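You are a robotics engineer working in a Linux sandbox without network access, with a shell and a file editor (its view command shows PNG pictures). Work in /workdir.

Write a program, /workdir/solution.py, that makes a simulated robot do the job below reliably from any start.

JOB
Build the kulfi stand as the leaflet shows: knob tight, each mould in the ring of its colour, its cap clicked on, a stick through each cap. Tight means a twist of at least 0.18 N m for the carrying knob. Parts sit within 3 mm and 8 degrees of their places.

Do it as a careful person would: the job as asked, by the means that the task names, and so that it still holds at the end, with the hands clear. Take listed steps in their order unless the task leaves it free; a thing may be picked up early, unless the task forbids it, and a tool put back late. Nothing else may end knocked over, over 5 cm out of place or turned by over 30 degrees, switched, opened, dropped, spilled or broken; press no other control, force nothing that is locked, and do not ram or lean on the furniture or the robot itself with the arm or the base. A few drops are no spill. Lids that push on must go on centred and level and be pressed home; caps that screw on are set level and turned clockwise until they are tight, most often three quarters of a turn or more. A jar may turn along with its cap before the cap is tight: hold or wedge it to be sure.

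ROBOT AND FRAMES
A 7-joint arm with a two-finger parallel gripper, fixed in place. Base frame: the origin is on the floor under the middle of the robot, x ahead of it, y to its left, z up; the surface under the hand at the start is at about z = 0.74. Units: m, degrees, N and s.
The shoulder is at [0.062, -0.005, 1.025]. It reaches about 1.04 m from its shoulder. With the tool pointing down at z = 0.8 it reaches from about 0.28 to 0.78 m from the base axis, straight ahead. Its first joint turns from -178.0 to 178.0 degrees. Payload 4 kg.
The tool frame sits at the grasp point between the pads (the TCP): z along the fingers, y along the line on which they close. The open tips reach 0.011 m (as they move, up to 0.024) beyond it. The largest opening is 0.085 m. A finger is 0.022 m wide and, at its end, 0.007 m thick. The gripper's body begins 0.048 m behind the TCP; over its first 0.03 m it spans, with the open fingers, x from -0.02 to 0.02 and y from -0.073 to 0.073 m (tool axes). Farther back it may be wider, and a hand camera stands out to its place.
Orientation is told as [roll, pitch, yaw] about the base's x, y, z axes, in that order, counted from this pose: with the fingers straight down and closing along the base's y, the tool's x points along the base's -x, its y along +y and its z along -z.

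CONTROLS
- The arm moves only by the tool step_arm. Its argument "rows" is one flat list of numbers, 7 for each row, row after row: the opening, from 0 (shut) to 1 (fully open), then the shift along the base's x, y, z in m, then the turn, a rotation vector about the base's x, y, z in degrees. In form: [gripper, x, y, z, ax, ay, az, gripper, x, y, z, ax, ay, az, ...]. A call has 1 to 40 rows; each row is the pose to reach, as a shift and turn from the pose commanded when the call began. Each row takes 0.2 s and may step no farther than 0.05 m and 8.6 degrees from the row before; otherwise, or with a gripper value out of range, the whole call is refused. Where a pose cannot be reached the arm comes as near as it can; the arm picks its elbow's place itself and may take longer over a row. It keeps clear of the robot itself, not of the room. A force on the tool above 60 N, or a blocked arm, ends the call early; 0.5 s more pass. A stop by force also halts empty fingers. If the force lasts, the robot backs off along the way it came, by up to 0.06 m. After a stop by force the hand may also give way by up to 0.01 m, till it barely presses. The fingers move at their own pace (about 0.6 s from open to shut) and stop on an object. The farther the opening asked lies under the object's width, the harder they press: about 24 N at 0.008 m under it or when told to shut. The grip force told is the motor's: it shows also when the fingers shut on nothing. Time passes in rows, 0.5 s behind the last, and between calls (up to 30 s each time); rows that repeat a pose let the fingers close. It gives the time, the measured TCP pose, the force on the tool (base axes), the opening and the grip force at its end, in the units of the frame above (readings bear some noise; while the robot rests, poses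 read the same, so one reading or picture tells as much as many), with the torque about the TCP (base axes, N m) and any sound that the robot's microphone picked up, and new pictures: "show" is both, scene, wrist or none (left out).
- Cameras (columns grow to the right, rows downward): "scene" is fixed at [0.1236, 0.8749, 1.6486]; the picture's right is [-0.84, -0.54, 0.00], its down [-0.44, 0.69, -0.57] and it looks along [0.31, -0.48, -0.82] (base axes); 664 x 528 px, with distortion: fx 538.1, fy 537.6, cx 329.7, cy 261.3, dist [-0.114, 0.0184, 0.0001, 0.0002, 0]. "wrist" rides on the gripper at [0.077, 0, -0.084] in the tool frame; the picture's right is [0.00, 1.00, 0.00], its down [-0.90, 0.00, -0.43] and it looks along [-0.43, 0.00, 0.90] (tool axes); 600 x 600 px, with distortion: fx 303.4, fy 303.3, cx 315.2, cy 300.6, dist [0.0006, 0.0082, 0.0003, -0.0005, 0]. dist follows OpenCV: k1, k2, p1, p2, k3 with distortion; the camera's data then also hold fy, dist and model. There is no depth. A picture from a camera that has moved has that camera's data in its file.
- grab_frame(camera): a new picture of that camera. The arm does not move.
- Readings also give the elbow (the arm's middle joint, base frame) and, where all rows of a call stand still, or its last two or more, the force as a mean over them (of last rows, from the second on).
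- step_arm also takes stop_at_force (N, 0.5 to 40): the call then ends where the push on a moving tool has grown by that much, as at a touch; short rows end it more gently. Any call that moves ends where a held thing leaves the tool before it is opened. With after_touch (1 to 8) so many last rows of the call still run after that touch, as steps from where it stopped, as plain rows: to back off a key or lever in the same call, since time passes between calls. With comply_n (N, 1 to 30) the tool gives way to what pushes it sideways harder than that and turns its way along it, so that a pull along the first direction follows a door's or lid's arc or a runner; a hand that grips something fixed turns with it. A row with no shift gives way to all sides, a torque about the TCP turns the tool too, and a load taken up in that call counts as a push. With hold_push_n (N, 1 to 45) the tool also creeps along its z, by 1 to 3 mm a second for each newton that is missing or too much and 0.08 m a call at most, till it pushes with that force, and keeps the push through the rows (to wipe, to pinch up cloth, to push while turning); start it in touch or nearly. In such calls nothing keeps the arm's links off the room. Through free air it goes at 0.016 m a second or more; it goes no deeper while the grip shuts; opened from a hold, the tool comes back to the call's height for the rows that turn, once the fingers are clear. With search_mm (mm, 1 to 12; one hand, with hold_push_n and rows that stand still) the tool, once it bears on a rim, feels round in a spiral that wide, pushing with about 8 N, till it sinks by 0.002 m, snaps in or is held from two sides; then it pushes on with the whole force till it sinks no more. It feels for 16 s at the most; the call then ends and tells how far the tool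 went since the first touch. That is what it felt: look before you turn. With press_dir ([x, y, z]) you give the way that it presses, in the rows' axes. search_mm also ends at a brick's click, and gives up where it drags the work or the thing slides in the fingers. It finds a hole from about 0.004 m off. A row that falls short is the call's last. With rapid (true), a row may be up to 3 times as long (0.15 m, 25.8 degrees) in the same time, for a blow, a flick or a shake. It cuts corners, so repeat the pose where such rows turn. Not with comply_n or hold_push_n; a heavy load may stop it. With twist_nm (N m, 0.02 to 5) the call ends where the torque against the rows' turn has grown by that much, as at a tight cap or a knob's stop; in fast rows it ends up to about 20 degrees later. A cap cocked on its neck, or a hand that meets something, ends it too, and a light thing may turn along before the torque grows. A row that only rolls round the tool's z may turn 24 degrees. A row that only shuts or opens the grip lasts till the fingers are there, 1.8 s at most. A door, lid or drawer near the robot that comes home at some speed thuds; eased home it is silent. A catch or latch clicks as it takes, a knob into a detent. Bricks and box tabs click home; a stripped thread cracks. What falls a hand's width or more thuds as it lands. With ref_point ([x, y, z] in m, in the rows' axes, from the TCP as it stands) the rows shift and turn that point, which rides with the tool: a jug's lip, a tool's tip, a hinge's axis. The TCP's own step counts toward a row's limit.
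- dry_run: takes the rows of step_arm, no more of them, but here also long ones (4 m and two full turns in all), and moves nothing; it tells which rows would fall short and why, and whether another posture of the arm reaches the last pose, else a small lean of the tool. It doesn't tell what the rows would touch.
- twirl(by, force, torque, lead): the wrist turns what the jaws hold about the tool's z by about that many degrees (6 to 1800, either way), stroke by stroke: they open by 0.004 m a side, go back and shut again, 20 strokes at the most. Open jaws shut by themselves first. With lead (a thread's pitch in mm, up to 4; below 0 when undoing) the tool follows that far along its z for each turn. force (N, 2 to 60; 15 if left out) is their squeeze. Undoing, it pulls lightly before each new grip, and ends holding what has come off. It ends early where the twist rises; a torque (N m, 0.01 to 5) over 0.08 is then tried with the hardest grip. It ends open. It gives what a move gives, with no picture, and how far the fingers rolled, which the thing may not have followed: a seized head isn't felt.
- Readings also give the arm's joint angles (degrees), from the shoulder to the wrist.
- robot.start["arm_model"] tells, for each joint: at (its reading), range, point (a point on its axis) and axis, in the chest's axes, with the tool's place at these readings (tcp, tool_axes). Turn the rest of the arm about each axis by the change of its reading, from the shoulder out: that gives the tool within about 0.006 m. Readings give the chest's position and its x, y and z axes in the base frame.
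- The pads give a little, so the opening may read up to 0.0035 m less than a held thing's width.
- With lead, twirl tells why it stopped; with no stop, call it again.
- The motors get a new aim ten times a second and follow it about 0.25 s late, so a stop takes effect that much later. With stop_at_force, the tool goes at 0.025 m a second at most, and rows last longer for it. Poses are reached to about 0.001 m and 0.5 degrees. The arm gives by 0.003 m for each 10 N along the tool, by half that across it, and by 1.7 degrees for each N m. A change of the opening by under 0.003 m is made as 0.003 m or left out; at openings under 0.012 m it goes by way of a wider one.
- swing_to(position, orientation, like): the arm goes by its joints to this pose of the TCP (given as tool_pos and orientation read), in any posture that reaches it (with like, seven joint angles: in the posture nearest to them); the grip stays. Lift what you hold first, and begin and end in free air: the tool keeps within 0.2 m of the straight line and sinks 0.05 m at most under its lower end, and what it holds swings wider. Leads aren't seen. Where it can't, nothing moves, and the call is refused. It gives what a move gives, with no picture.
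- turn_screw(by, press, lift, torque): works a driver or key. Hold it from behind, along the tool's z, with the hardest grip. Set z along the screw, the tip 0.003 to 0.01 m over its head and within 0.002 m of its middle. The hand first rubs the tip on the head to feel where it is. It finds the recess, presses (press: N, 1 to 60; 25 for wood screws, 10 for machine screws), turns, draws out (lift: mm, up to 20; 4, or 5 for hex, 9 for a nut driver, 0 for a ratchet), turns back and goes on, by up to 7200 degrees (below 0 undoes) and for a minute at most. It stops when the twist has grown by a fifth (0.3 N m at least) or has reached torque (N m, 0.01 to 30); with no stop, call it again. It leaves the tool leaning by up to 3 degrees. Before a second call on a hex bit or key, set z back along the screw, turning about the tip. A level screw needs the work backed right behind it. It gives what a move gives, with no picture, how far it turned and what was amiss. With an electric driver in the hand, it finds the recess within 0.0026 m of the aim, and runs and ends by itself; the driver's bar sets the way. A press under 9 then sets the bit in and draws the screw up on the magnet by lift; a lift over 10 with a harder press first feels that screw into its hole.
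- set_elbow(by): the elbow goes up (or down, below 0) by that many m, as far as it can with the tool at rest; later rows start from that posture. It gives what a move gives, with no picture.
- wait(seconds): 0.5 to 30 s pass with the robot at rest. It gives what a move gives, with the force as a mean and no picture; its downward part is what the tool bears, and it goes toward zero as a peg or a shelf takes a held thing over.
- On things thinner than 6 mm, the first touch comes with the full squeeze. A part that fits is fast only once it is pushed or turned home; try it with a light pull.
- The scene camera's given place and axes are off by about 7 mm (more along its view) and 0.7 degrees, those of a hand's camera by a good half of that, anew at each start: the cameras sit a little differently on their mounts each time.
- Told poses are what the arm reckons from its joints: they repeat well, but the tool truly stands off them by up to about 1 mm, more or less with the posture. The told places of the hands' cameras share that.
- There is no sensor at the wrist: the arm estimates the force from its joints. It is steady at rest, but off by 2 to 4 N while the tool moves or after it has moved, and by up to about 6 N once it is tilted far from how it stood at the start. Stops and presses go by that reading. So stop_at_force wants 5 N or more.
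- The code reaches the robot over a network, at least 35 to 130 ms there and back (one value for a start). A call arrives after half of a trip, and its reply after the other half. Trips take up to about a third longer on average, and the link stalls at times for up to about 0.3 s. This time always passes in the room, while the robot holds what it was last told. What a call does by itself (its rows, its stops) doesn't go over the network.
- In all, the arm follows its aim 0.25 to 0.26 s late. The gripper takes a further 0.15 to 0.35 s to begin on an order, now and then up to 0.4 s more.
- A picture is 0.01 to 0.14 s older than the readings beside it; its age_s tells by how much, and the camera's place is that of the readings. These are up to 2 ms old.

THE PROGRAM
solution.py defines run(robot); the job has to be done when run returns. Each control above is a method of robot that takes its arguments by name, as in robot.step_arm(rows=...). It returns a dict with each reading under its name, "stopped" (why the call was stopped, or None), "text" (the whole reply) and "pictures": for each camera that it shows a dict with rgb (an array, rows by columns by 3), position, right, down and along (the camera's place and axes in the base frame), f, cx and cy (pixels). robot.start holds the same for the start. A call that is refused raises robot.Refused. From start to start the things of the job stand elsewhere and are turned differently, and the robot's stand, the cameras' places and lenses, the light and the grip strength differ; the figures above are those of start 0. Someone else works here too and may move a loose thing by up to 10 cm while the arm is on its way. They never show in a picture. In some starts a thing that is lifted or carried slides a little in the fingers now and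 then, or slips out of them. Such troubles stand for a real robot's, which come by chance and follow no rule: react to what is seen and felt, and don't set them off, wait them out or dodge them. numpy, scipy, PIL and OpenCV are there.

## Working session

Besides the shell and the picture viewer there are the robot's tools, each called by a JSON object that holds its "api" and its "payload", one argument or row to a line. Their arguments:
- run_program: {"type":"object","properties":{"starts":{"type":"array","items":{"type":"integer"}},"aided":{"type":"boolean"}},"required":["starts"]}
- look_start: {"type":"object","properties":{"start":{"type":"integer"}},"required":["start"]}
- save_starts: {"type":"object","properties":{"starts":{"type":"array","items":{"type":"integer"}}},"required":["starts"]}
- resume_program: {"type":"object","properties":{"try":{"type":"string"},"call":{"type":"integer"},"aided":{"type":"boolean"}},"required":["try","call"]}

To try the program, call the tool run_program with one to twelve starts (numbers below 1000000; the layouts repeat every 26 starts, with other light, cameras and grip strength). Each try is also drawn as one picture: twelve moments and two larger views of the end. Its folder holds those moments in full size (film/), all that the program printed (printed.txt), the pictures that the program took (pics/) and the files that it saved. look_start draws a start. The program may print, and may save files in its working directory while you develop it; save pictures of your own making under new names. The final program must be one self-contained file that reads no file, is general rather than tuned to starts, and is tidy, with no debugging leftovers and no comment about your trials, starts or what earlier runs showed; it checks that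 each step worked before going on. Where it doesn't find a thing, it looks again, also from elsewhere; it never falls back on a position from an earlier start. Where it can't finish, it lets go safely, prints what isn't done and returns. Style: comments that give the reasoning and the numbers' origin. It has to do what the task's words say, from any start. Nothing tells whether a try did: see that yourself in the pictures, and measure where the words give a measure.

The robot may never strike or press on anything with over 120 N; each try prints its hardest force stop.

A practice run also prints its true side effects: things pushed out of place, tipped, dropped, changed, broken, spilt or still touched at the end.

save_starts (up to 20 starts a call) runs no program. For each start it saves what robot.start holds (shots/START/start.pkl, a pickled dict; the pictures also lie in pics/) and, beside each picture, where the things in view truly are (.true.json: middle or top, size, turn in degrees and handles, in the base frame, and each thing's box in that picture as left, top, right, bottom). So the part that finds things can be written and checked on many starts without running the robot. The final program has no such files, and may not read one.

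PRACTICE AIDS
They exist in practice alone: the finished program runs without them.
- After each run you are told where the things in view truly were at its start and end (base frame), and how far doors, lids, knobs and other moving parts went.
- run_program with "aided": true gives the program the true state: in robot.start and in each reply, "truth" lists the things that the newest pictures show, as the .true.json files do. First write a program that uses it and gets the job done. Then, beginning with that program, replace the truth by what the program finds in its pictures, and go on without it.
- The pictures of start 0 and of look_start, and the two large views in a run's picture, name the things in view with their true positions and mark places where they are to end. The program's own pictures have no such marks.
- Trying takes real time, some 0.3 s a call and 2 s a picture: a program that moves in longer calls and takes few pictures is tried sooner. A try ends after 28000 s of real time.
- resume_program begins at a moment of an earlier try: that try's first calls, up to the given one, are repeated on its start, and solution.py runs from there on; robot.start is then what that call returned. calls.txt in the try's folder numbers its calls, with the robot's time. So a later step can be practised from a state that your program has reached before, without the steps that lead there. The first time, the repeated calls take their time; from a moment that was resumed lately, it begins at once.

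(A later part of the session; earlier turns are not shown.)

```bash
cd /workdir && cat src/90_build.py
```

```text
# ---------------------------------------------------------------- handling a part

TOUCH = 7.0  # N; the force reading is off by up to 4 N while the arm moves
NUDGE = 12.0  # N; gets a part past the rubbing of a close fit
SQUEEZE = 10 * MM  # the opening asked lies this far under a part's width; the full force comes at 8 mm


class Handler(Scout):
    """Picks parts up, keeps track of them in the fingers and sets them down."""

    def __init__(self, robot):
        super().__init__(robot)
        self.grip_width = None
        self.gripped = None  # the held part's pose when it was taken, or when it was last seen to have slid
        self.taken_at = None  # the tool's pose then

    def approach(self, part, tool, opening):
        """Takes two close looks on the way to a pose at the part, the last with the fingertips just above it.

        Returns that pose as it has to be after these looks, and how far above it the tool stands.
        """
        scene, views, relative = self.scene, [], inverse(part.pose) @ tool
        tips = apply(tool, hand_at(opening).corners[:2])[..., 2].min()
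        clear = min(apply(part.pose, part.shape.surface)[:, 2].max() - tips + 5 * MM, 45 * MM)
        for height in (clear + 55 * MM, clear):
            target = self.kin.drawn_in(shifted(part.pose @ relative, height * Z))
            if views:
                self.arm.line(target, 0.02)
            else:
                self.travel(target, opening)
            views.append(self.look())
            scene.close_fit(part, views)
            scene.confirm(self.view)
            if any(place is not None for place in scene.lost.values()):
                raise Setback("something has been moved")
        self.planner.note_attempt(part.pose @ relative, opening)
        return part.pose @ relative, clear

    def draw_out(self, part, tool, shift):
        """Bears on the part with the shut fingertips and draws it along: they hold it better than the table does."""
        arm = self.arm
        target, _ = self.approach(part, tool, SHUT)
        arm.line(shifted(target, -3 * MM * Z), 1.5 * MM, stop_at_force=TOUCH)
        log('at grasp', part, target)
        if arm.tool[2, 3] < target[2, 3] + 2 * MM:  # a board or the stand's foot is 4.6 mm higher than a lying stick
            pressed = shifted(arm.tool, -8 * arm.GIVE * Z)
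            arm.through([pressed, pressed, shifted(pressed, shift)], 4 * MM, stop_at_force=25)
            log('text', 'drawn', shift / MM, (arm.tool - arm.aim)[:3, 3] / MM)
        arm.ease()
        arm.rise(15 * MM)

    def take(self, part, move):
        arm, scene = self.arm, self.scene
        target, clear = self.approach(part, move.start @ move.tool, move.opening)
        if gap(target, move.start @ move.tool)[1] > 2 and Room(scene, [part]).of_hand(shifted(target, 2 * MM * Z), move.opening) < 0:
            raise Setback(f"the {part.name} lies otherwise than the grip was planned for")
        arm.through([shifted(target, height * Z) for height in (clear, 4 * MM, 2 * MM, 0)], 4 * MM, stop_at_force=TOUCH)
        log('at grasp', part, target)
        if gap(arm.tool, target)[0] > 3.5 * MM:
            arm.rise(clear)
            scene.lose(part)
            raise Setback(f"the fingers met something on the way to the {part.name}")
        if part.shape is STICK and part.tilt > 80:
            # The tips have to get below its middle, 2.7 mm up. The camera is not good enough for that: feel for the floor.
            arm.line(shifted(target, -5 * MM * Z), 1 * MM, stop_at_force=TOUCH)
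            arm.line(shifted(arm.tool, -0.5 * MM * Z))
        self.held = part.at(inverse(arm.tool) @ target @ inverse(move.tool))
        self.gripped, self.grip_width, self.taken_at, part.pose = self.held.pose, move.width, arm.tool, None
        self.squeeze()
        log('closed', part)

    def lift(self, part):
        arm, start = self.arm, self.arm.aim
        most = self.scene.headroom(*self.carried(start)) / 2
        way = [self.kin.drawn_in(shifted(start, min(height * MM, most) * Z)) for height in (2, 6, 14, 26, 40)]
        if not arm.through(way, stop_at_force=10) and not arm.line(way[-1], stop_at_force=10):  # the stand weighs 13 N
            arm.line(start, stop_at_force=TOUCH)
            self.let_go(part)
            self.scene.lose(part)
            raise Setback(f"the {part.name} is caught")
        self.check_grip()
        self.planner.note_success()

    def squeeze(self):
        self.arm.grip(self.grip_width - SQUEEZE)
        self.check_grip()

    def holding(self):
        """The opening reads up to 3.5 mm less than a held part's width."""
        return self.held is not None and -3.9 * MM < self.arm.width - self.grip_width < 4 * MM

    def check_grip(self):
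        if not self.holding():
            raise Setback(f"the {self.held.name} is not in the fingers")

    def sight_held(self):
        """Measures where the part sits in the fingers. It can slide and swivel on the pads, but not leave their plane."""
        view = self.look()
        self.check_grip()
        part = self.held.at(view.tool @ self.gripped)
        axes = part.pose[:3, :3] @ turn(Z, heading(part.pose[:3, :3].T @ view.tool[:3, 1]) - 90)
        spin = {DISH: 0.3, PLATE: 2}.get(part.shape, 0)  # the pads square the dish's boss
        pivot = apply(view.tool, (6 if part.shape is STICK else 15) * MM * Z)  # where the pads bear
        how = {"axes": axes, "pivot": pivot}
        if part.shape is STICK and 38 < signed_angle(-Z, self.gripped[:3, 2], -Y) < 75:
            part.pose = stick_in_gap(part, view)
            log('held', Fit(part, [view], (0, 0, 0, 0, 0, 0)))
        elif part.shape is STICK:
            for _ in range(2):  # slide and swivel each shift the other's reading a little
                part = Fit(part, [view], (0, 0.5, 0, 0.7, 0, 0), **how).part
                part.pose = shifted(part.pose, stick_slide(part, view) * part.pose[:3, 2])
                part.pose = turned_about(part.pose, pivot, turn(view.tool[:3, 1], stick_swivel(part, view, pivot)))
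            log('held', Fit(part, [view], (0, 0, 0, 0, 0, 0)))
        else:
            fit = track(part, [view], (1, 0.5, 0.4, 0.7, 1.5, spin), (3, 0.5, 4.5, 0.7, 7, 2 * spin), **how)
            if fit.support < 0.4 and not part.shape.keyed:  # a touch can swivel a round part far
                swung = max((Fit(part.at(turned_about(part.pose, pivot, turn(view.tool[:3, 1], angle))), [view],
                                 (3, 0.5, 3, 0.7, 7, 0), wide=True, **how) for angle in range(-100, 101, 20)),
                            key=lambda other: other.support * (other.seen > 0.3))
                fit = swung if swung.support > max(fit.support + 0.2, 0.5) else fit
            log('held', fit)
            part = fit.part
        self.held.pose = inverse(view.tool) @ part.pose
        distance, angle = gap(self.held.pose, self.gripped)
        if distance > 5 * MM or angle > 5:
            self.gripped = self.held.pose
        view.hidden_by = [part]
        return view

    def recheck_held(self):
        """The same on the way to a goal. After a slide the hand needs another pose, and maybe another side, there."""
        before, view = self.gripped, self.sight_held()
        if self.gripped is not before:
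            raise Setback(f"the {self.held.name} has slid in the fingers")
        return view

    def lower(self, goal, stop, slow, force=TOUCH):
        """Lowers the tool to stop above goal, slowly round the heights in slow. Returns the height that it got to."""
        heights = [self.arm.aim[2, 3] - goal[2, 3]]
        while heights[-1] > stop:  # a stop comes 0.25 s late: at 1 mm a row that adds 4 N
            step = np.clip(np.abs(heights[-1] - np.array(slow)).min() - 3 * MM, 1 * MM, 5 * MM)
            heights.append(max(heights[-1] - step, stop))
        self.arm.through([shifted(goal, height * Z) for height in heights], 5 * MM, stop_at_force=force)
        log('lowered', stop / MM, (self.arm.tool[:3, 3] - goal[:3, 3]) / MM)
        self.check_grip()
        return self.arm.tool[2, 3] - goal[2, 3]

    def let_go(self, part):
        """Opens, and draws the fingertips up past the part's top."""
        arm = self.arm
        arm.ease()
        part.pose, self.held = arm.tool @ self.held.pose, None
        arm.grip(self.grip_width + LET_GO)
        tips = apply(arm.tool, hand_at(self.grip_width).corners[:2])[..., 2].min()
        arm.rise(apply(part.pose, part.shape.surface)[:, 2].max() - tips + 25 * MM)

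    def put_down(self, part):
        """Sets the held part on free table or, failing that, where it came from."""
        rests = self.planner.rests(self.held.at(self.taken_at @ self.held.pose))
        goal = self.planner.best_goal(self.held, self.grip_width, rests, REST_RISE)
        if goal is None:
            goal = self.taken_at @ self.held.pose
        self.travel(shifted(goal @ inverse(self.held.pose), REST_RISE * Z))
        self.recheck_held()
        target = goal @ inverse(self.held.pose)
        self.arm.line(shifted(target, 15 * MM * Z))
        tipping = part.shape is CAP and 10 < part.at(goal).tilt < 90
        self.lower(target, 0 if tipping else -4 * MM, [0])
        self.let_go(part)
        part.pose = goal
        if tipping:
            self.scene.lose(part)


# ---------------------------------------------------------------- the job

TIGHT = 0.18  # N m, as the job asks
TRIES = 10  # for each part
PITCH = 1.25 * MM  # of the post's thread, M8
ENTERED = 2.3 * MM  # how far the knob or a cap has to be past its gate before it is turned or pressed


class Builder(Handler):

    def __init__(self, robot):
        super().__init__(robot)
        self.fastened = set()  # what has been pushed, pressed or screwed home
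        self.goes = 0  # how often the held part may still be offered to its seat in this grip

    def vantage(self, hover, carrier):
        """A pose near the hover from which the held part hides little of its carrier."""
        back = -unit((hover[:3, :3] @ (self.mount.true[:3, 3] - self.held.middle)) * [1, 1, 0])
        room, sights = Room(self.scene), []
        for offset in (0, 0.03, 0.06, 0.09, 0.11):
            view = copy.copy(self.view)
            tool = self.kin.drawn_in(shifted(hover, 22 * MM * Z + offset * back))
            view.told, view.width, view.maps = tool @ self.mount.told, self.grip_width, {}
            view.masked, view.hidden_by = [], self.carried(tool)
            edges = apply(carrier.pose, carrier.shape.edges(apply(inverse(carrier.pose), view.eye))[0])
            if offset == 0 or min(room.of_hand(tool, self.grip_width), room.of_part(self.held.shape, tool @ self.held.pose)) > 0.01:
                sights.append((offset - min(in_sight(view, edges).mean(), 0.55), tool))
        return min(sights, key=cost_of)[1]

    def beside_hole(self, hover):
        """A pose near a stick's hover, from which its tip shows against the plain top of the cap."""
        room = Room(self.scene)
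        return max((self.kin.drawn_in(shifted(hover, 12 * MM * Z + side * MM * hover[:3, 1])) for side in (-14, 14)),
                   key=lambda tool: room.of_hand(tool, self.grip_width) + room.of_part(STICK, tool @ self.held.pose))

    def insert(self, part, spin):
        """Lines the held part up over its carrier and lowers it past each gate in turn."""
        arm, scene, views, bias = self.arm, self.scene, [], np.zeros(3)
        stick, hover = part.shape is STICK, part.gates[0] + HOVER

        def goal(height=0.0, twist=0):
            return shifted(seat_of(part) @ spin @ pose(axes=turn(Z, twist)) @ inverse(self.held.pose), bias + height * Z)

        def sight():
            if stick:
                self.travel(self.beside_hole(goal(hover)))
            views.append(self.recheck_held())
            scene.follow_stand(views)
            if part.shape in (CAP, STICK):
                scene.follow_mould(part.carrier.carrier if stick else part.carrier, views)

        if not stick:
            self.travel(self.vantage(goal(hover), part.carrier))
            sight()
            self.travel(goal(hover))
        sight()
        for gate, stop in zip(part.gates, [*(part.gates[1:] + 4 * MM), (-9 if stick else -5) * MM]):
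            past = {KNOB: gate - ENTERED, CAP: gate - ENTERED, STICK: 15 * MM}.get(part.shape, max(stop + 2.5 * MM, 4.5 * MM))
            lowest = stop + 1.5 * MM if stick else -np.inf  # a stick that meets no bottom is not in the mould
            for way in (0, -1, 1):
                target = goal(0, 3 * way * part.shape.keyed)
                if stick:  # its tip is least certain along the camera's sight
                    target = shifted(target, 2 * MM * way * cross(target[:3, 1], -Z))
                if any(lowest < self.lower(target, stop, [gate, 0], force) < past for force in (TOUCH, NUDGE)):
                    break
                if not stick:  # which would only swivel
                    arm.stay(3, hold_push_n=8, search_mm=4, press_dir=[0, 0, -1])
                    felt = (arm.tool - target)[:3, 3] * [1, 1, 0]
                    log('searched', felt / MM, (arm.tool - target)[2, 3] / MM)
                    arm.ease()
                    if self.lower(shifted(target, felt), stop, [gate, 0]) < past:
                        bias += felt
                        break
                arm.rise(goal(gate + 5 * MM)[2, 3] - arm.aim[2, 3])
                views.clear()
                sight()
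            else:
                self.goes -= 2
                if part.shape in (CAP, STICK):
                    self.inspect()
                raise Setback(f"the {part.name} does not go in")

    def tighten(self, part):
        """Screws the knob down in strokes about the post, which the hand may lean against. Returns whether it is tight.

        The torque reading wanders by 0.15 N m while the arm moves, so a stop by it proves nothing. What counts is its
        drop as the fingers open after a stroke: under 0.1 N m for a loose knob, and scattered by 0.1 N m for a firm one.
        The pads slip, or the stand turns along, before the thread comes to harm.
        """
        arm, room, start = self.arm, Room(self.scene), self.arm.tool
        axis = apply(start, self.held.middle * [1, 0, 1])
        way_down = max((start @ self.held.pose - seat_of(part))[2, 3], 0)

        def tool_at(angle, turned, push=0.0):
            sunk = min(turned / 360 * PITCH, way_down) + push * arm.GIVE
            return shifted(turned_about(start, axis, turn(Z, angle)), -sunk * Z)

        def free(angle):
            return (self.kin.margin(tool_at(angle, 0)) > -3
                    and room.of_hand(tool_at(angle, np.inf), self.grip_width + LET_GO) > 3 * MM)

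        end, begin = ([0, *itertools.takewhile(free, range(step, 41 * step, step))][-1] for step in (-8, 8))
        angle, turned, twists = 0, 0, []
        while begin - end >= 32 and turned < 360 * (way_down / PITCH + 3) and len(twists) < 10:
            if angle - end < (8 if twists else 32):
                arm.grip(self.grip_width + LET_GO)
                arm.through([tool_at(back, turned) for back in range(angle, begin + 1, 8)], swing=8.2)
                angle = begin
            self.squeeze()
            if not twists:  # while it is loose, as far as the wrist goes
                stroke = range(angle, end, -8)
                arm.through([tool_at(on, turned + angle - on, 2) for on in stroke], swing=8.2, twist_nm=0.2)
                reached = min(stroke, key=lambda on: gap(tool_at(on, 0), arm.tool)[1])
                angle, turned = reached, turned + angle - reached
            # A slow last bit; the push holds the stand against turning along.
            arm.through([tool_at(on, turned, 4) for on in (angle, angle - 8, angle - 8)], swing=3)
            angle, turned, wound = angle - 8, turned + 8, arm.torque[2]
            arm.grip(self.grip_width + LET_GO)
            twists.append(wound - arm.torque[2])
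            log('text', 'stroke', turned, angle, round(twists[-1], 2))
            arm.line(tool_at(angle, turned))
            if np.mean(twists) < 0.1:
                twists.clear()
            if len(twists) >= 4 and np.mean(twists[-4:]) > TIGHT + 0.05:
                return True
        return len(twists) >= 8 and np.mean(twists[2:]) > TIGHT

    def press(self, clicks):
        """Presses a cap down, 4 N harder each time, until there is one more click. Returns whether it is home.

        A push fit takes 45 N at most, so one that bears more in silence had clicked before, or is seen to sit askew.
        """
        arm, start = self.arm, self.arm.tool
        for _ in range(16):
            if arm.clicks > clicks or arm.force[2] > 48:
                break
            drift = (arm.tool - start)[:3, 3] * [1, 1, 0]  # the loaded arm yields outwards, which would tip the mould
            if not arm.line(shifted(arm.aim, -4 * arm.GIVE * Z - drift), 1.5 * MM):
                break
        log('text', 'pressed', (self.arm.tool - self.arm.aim)[:3, 3] / MM)
        return arm.clicks > clicks or arm.force[2] > 48

    def straighten(self, cap):
        """Stands a tipped mould upright in its ring again, by the cap that is on it."""
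        cap.carrier.pose, now = seat_of(cap.carrier), self.arm.tool @ self.held.pose
        target = pose(seat_of(cap)[:3, 3], shortest_turn(now[:3, 2], Z) @ now[:3, :3]) @ inverse(self.held.pose)
        self.arm.line(shifted(target, 5 * MM * Z), 2 * MM, swing=2, stop_at_force=NUDGE)
        self.lower(target, -5 * MM, [0])

    def advance(self, part):
        """Brings the part one move nearer to being in its place."""
        scene, planner, clicks = self.scene, self.planner, self.arm.clicks
        if self.held is None:
            move, final = planner.next_move(part)
            log('move', part, move, final)
            tipped = part in self.fastened and part.carrier.tilt > 5
            stray = not (part.shape.keyed or stands_in_holder(part) or is_set_on(part) or tipped)
            way_out = move.cost > HOPELESS and stray and part in scene.checked and planner.way_out(part)
            if way_out:
                self.draw_out(part, *way_out)
            if way_out or move is NO_MOVE:
                scene.lose(part)
                raise Setback(f"there was no way to grip the {part.name}")
            started = part.shape in (KNOB, CAP) and is_set_on(part)  # lifting it might lift what it is on
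            self.take(part, move)
            if tipped:
                self.straighten(part)
            if started or tipped:
                self.finish(part, np.eye(4), clicks)
                return
            self.lift(part)
            self.goes = 5 * final
        else:
            self.sight_held()
        self.goes -= 1
        seat = None
        if self.goes >= 0 and part.carrier in scene.built:
            seat = planner.best_goal(self.held, self.grip_width, planner.seats(part), part.gates[0] + HOVER)
        if seat is None:
            self.put_down(part)
            return
        spin = inverse(seat_of(part)) @ seat
        self.insert(part, spin)
        self.finish(part, spin, clicks)

    def finish(self, part, spin, clicks):
        """Fastens a part that has been set on, lets it go and looks at it."""
        scene = self.scene
        if part.shape is KNOB and self.tighten(part) or part.shape is CAP and self.press(clicks):
            self.fastened.add(part)
        self.let_go(part)
        part.pose = seat_of(part) @ spin
        views = [self.look()]
        scene.follow_stand(views, [part])
        if part.shape is CAP and part in self.fastened:  # the press has also squared the mould in its ring
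            part.carrier.pose = seat_of(part.carrier)
            part.pose = seat_of(part)
            scene.follow_mould(part.carrier, views, [part])
        scene.check_placed(part, views)

    def in_place(self, part):
        return (part.pose is not None and part.carrier in self.scene.built and off_seat(part) < 3 * MM and part.tilt < 8
                and (part in self.fastened or part.shape not in (KNOB, CAP)))

    def recover(self, part):
        """After a setback: a part that is no longer gripped as planned is let go, and counts as lost."""
        if self.held is not None:
            self.arm.grip(self.grip_width - SQUEEZE)
            if not self.holding():
                self.grip_width = max(self.grip_width, self.arm.width)
                self.let_go(part)
                self.scene.lose(part)

    def part_in_hand(self):
        return next(part for part in self.scene.parts if part.name == self.held.name)

    def next_part(self, tries, most):
        """The part in the hand, or else the leaflet's next; of a kind, the far places come first, while there is room."""
        scene = self.scene
        if self.held is not None:
            return self.part_in_hand() if tries[self.part_in_hand()] < most + 4 else None
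        ready = [part for before, part in zip(scene.parts, scene.parts[1:])
                 if part not in scene.built and tries[part] < most
                 and (before if part.carrier is scene.stand else part.carrier) in scene.built]
        return max((part for part in ready if part.shape is ready[0].shape),
                   key=lambda part: self.kin.radius(seat_of(part)[:3, 3]) + 0.01 * bool(tries[part]) - tries[part] // 4,
                   default=None)

    def assemble(self, most):
        scene, tries = self.scene, collections.Counter()
        while part := self.next_part(tries, most):
            tries[part] += 1
            try:
                self.look_around(part)
                if part in scene.lost:
                    tries[part] += 3
                elif not self.in_place(part):
                    self.advance(part)
                if self.in_place(part):
                    scene.built.append(part)
                    scene.checked.clear()
            except Setback as setback:
                log('SETBACK', str(setback))
                self.recover(part)

    def inspect(self):
        """Looks at the work from all sides, for a touch can tip a mould in its ring or catch a stick."""
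        scene = self.scene
        views = self.circle(scene.stand.middle, 0.07 * (self.held is None))[0]
        scene.follow_stand(views)
        for part in [part for part in scene.built if part.shape in (MOULD, CAP, STICK)]:
            scene.built.remove(part)
            if part.shape is MOULD:
                scene.follow_mould(part, views, tipped=True)
            elif part.shape is STICK:
                part.pose = part.carrier.pose @ part.seat
                scene.check_placed(part, views)
            if self.in_place(part) or any(cap.carrier is part for cap in self.fastened):  # it is righted by its cap
                scene.built.append(part)

    def build(self):
        self.find_area()
        self.survey()
        self.look_around(self.scene.stand)
        log('surveyed')
        self.assemble(TRIES)
        log('final look')
        self.inspect()
        self.assemble(TRIES // 2)

    def stand_back(self):
        """Sets down anything that is still held, and takes the hand away from the work."""
        if self.held is not None:
            part = self.part_in_hand()
            try:
                self.put_down(part)
            except Setback:
                self.recover(part)
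            if self.held is not None:
                self.arm.rise(TABLE_Z - self.arm.aim[2, 3], 3 * MM, stop_at_force=TOUCH)
                self.let_go(part)
        self.travel(self.rest_pose())


def run(robot):
    builder = Builder(robot)
    for step in (builder.build, builder.stand_back):
        try:
            step()
        except Setback as setback:
            print(f"Stopped: {setback}.")
    undone = [part.name for part in builder.scene.parts if part not in builder.scene.built]
    print(f"Not done: {', '.join(undone)}." if undone else "The kulfi stand is built.")
```

```bash
cd /workdir && mkdir -p bak/c11 && cp -r src devlog.py fin.py bak/c11/ && cat res.py && cat fin.py && cat sm.py && df -h /workdir | tail -1 && ls runs | tail -20
```

```text
"""python res.py RUN CALL 'part names,...' : solution.py that resumes after that call (a view with an empty hand) and builds these parts."""
import pickle,sys,base64,zlib,os,glob
run,call,names=sys.argv[1],int(sys.argv[2]),sys.argv[3].split(',')
d=pickle.load(open(f'runs/{run}/dev.pkl','rb')); v=[v for v in d['views'] if v['call']<=call and not v['held']][-1]
d['start'].pop('truth',None)
blob=base64.b64encode(zlib.compress(pickle.dumps(dict(d,views=None,snaps=None,v=v))))
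os.system('./mk.sh')
open('solution.py','a').write(f'''
import base64, zlib
_D = pickle.loads(zlib.decompress(base64.b64decode({blob!r})))
def _build(self):
    d, v, S = _D, _D['v'], self.scene
    self.mount.__dict__.update(d['mount']); self.arm.opening = min(self.arm.width, .085)
    for p, T in zip(S.parts, v['poses']): p.pose = T
    S.built = [p for nm in v['built'] for p in S.parts if p.name == nm]; S.holders = [Part('holder', HOLDER).at(T) for T in v['holders']]
    self.fastened = set(S.built); S.lost = dict.fromkeys(p for p in S.parts if p.pose is None)
    S.area = Region(d['area']['frame'], d['area']['half'])
    g = d['ground']; G = S.ground = Ground.__new__(Ground); G.__dict__.update(g); G.region = Region(g['region']['frame'], g['region']['half'])
    if 'floor' not in g:
        G.floor = np.where(ndimage.binary_erosion(abs(G.grid[..., 2] - BOARD_Z) < 1e-6, iterations=3), BOARD_Z, TABLE_Z)
        G.boards = np.vstack([G.boards, sockets_beside(S.holders, S.area.frame[:3, 0])])
    for p in S.lost:
        T = [t for t in v['truth'] if p.name.startswith(_N.get(t['name'], t['name'].replace('mould cap', 'cap'))) and ('stick' not in p.name or t['tilt'] > 10)]
        if T: S.lost[p] = np.array(T[0]['centre'])
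    nxt = self.next_part
    def only(tries, most):
        if all(any(p.name == n for p in S.built) for n in {names!r}) or self.held is None and sum(tries.values()) > {int(sys.argv[4]) if len(sys.argv)>4 else 12}: return None
        return nxt(tries, most)
    self.next_part = only; self.assemble(TRIES)
Builder.build = _build
_run2 = run
def run(robot):
    robot.start = dict(_D['start'], **robot.step_arm(rows=[min(robot.start['width'] / .085, 1), 0, 0, 0, 0, 0, 0], show='wrist')); _run2(robot)
''')
print('resume at call',v['call'])
"""Builds the final solution.py: src without the log calls."""
import glob,re,sys
files=sorted(glob.glob('src/*.py'))
txt=''
for f in files:
    s=open(f).read().rstrip('\n')+'\n'
    txt+=s+('' if '05_' in f else '\n\n')
lines=[l for l in txt.rstrip('\n').split('\n') if not re.match(r"\s+log\(",l) and 'near.other, far.other' not in l]
open(sys.argv[1] if len(sys.argv)>1 else 'solution.py','w').write('\n'.join(lines)+'\n')
import sys,glob,re,numpy as np
run=sys.argv[1] if len(sys.argv)>1 and sys.argv[1]!='-' else sorted(glob.glob('runs/*'))[-1][5:8]
N=int(sys.argv[2]) if len(sys.argv)>2 else 10
for d in sorted(glob.glob(f'runs/{run}_start*'),key=lambda d:int(d.split('start')[1])):
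    out=[];cur='';tw=[];pr=[]
    for l in open(d+'/log.txt'):
        l=re.sub(' +',' ',l.strip())
        if '==' in l:
            cur=l.split('== ')[1].split(' final')[0].split(' REST')[0].replace('stick for the','st')
            if 'REST' in l: out.append(l.split()[0]+' REST '+cur)
            continue
        if ' stroke ' in l: tw.append(l.split()[-1].replace('0.','.')); last=l.split()[-3]; continue
        if 'pressed' in l: pr.append(str(round(float(re.search(r'F \[(.*?)\]',l)[1].split()[2])))); continue
        m=re.search(r'err \[(.*?)\] tilt ([\d.]+)/(\d+)',l)
        bad=m and re.search(' (held|stand|carrier|placed) pic',l) and (np.abs(np.array(m[1].split(),float)*[1,1,.7]).max()>2.2 or abs(float(m[2])-float(m[3]))>3 or 'held' in l and 4<float(m[3])<60)
        if bad or re.search('SETBACK|searched|TRUTH|thud|crack|gone|Error|END|around|undone|DROP',l): out.append(f'[{cur}] '*('END' not in l)+re.sub(r' F \[.*','',l)[:140])
    print('#',d.split('start')[1],'tw',' '.join(tw[-7:]),len(tw),tw and last,'press',' '.join(pr),out[-1] if out and 'END' in out[-1] else '')
    for l in [o for o in out if 'END' not in o][:N]: print('   ',l)
/dev/vda        252G  3.4G   78G   5% /
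024_start58
024_start59
024_start61
024_start62
024_start65
025_start55
026_start52
027_start52
028_start109
028_start115
028_start116
028_start118
028_start120
028_start122
028_start123
028_start124
028_start125
028_start126
028_start127
028_start129
```

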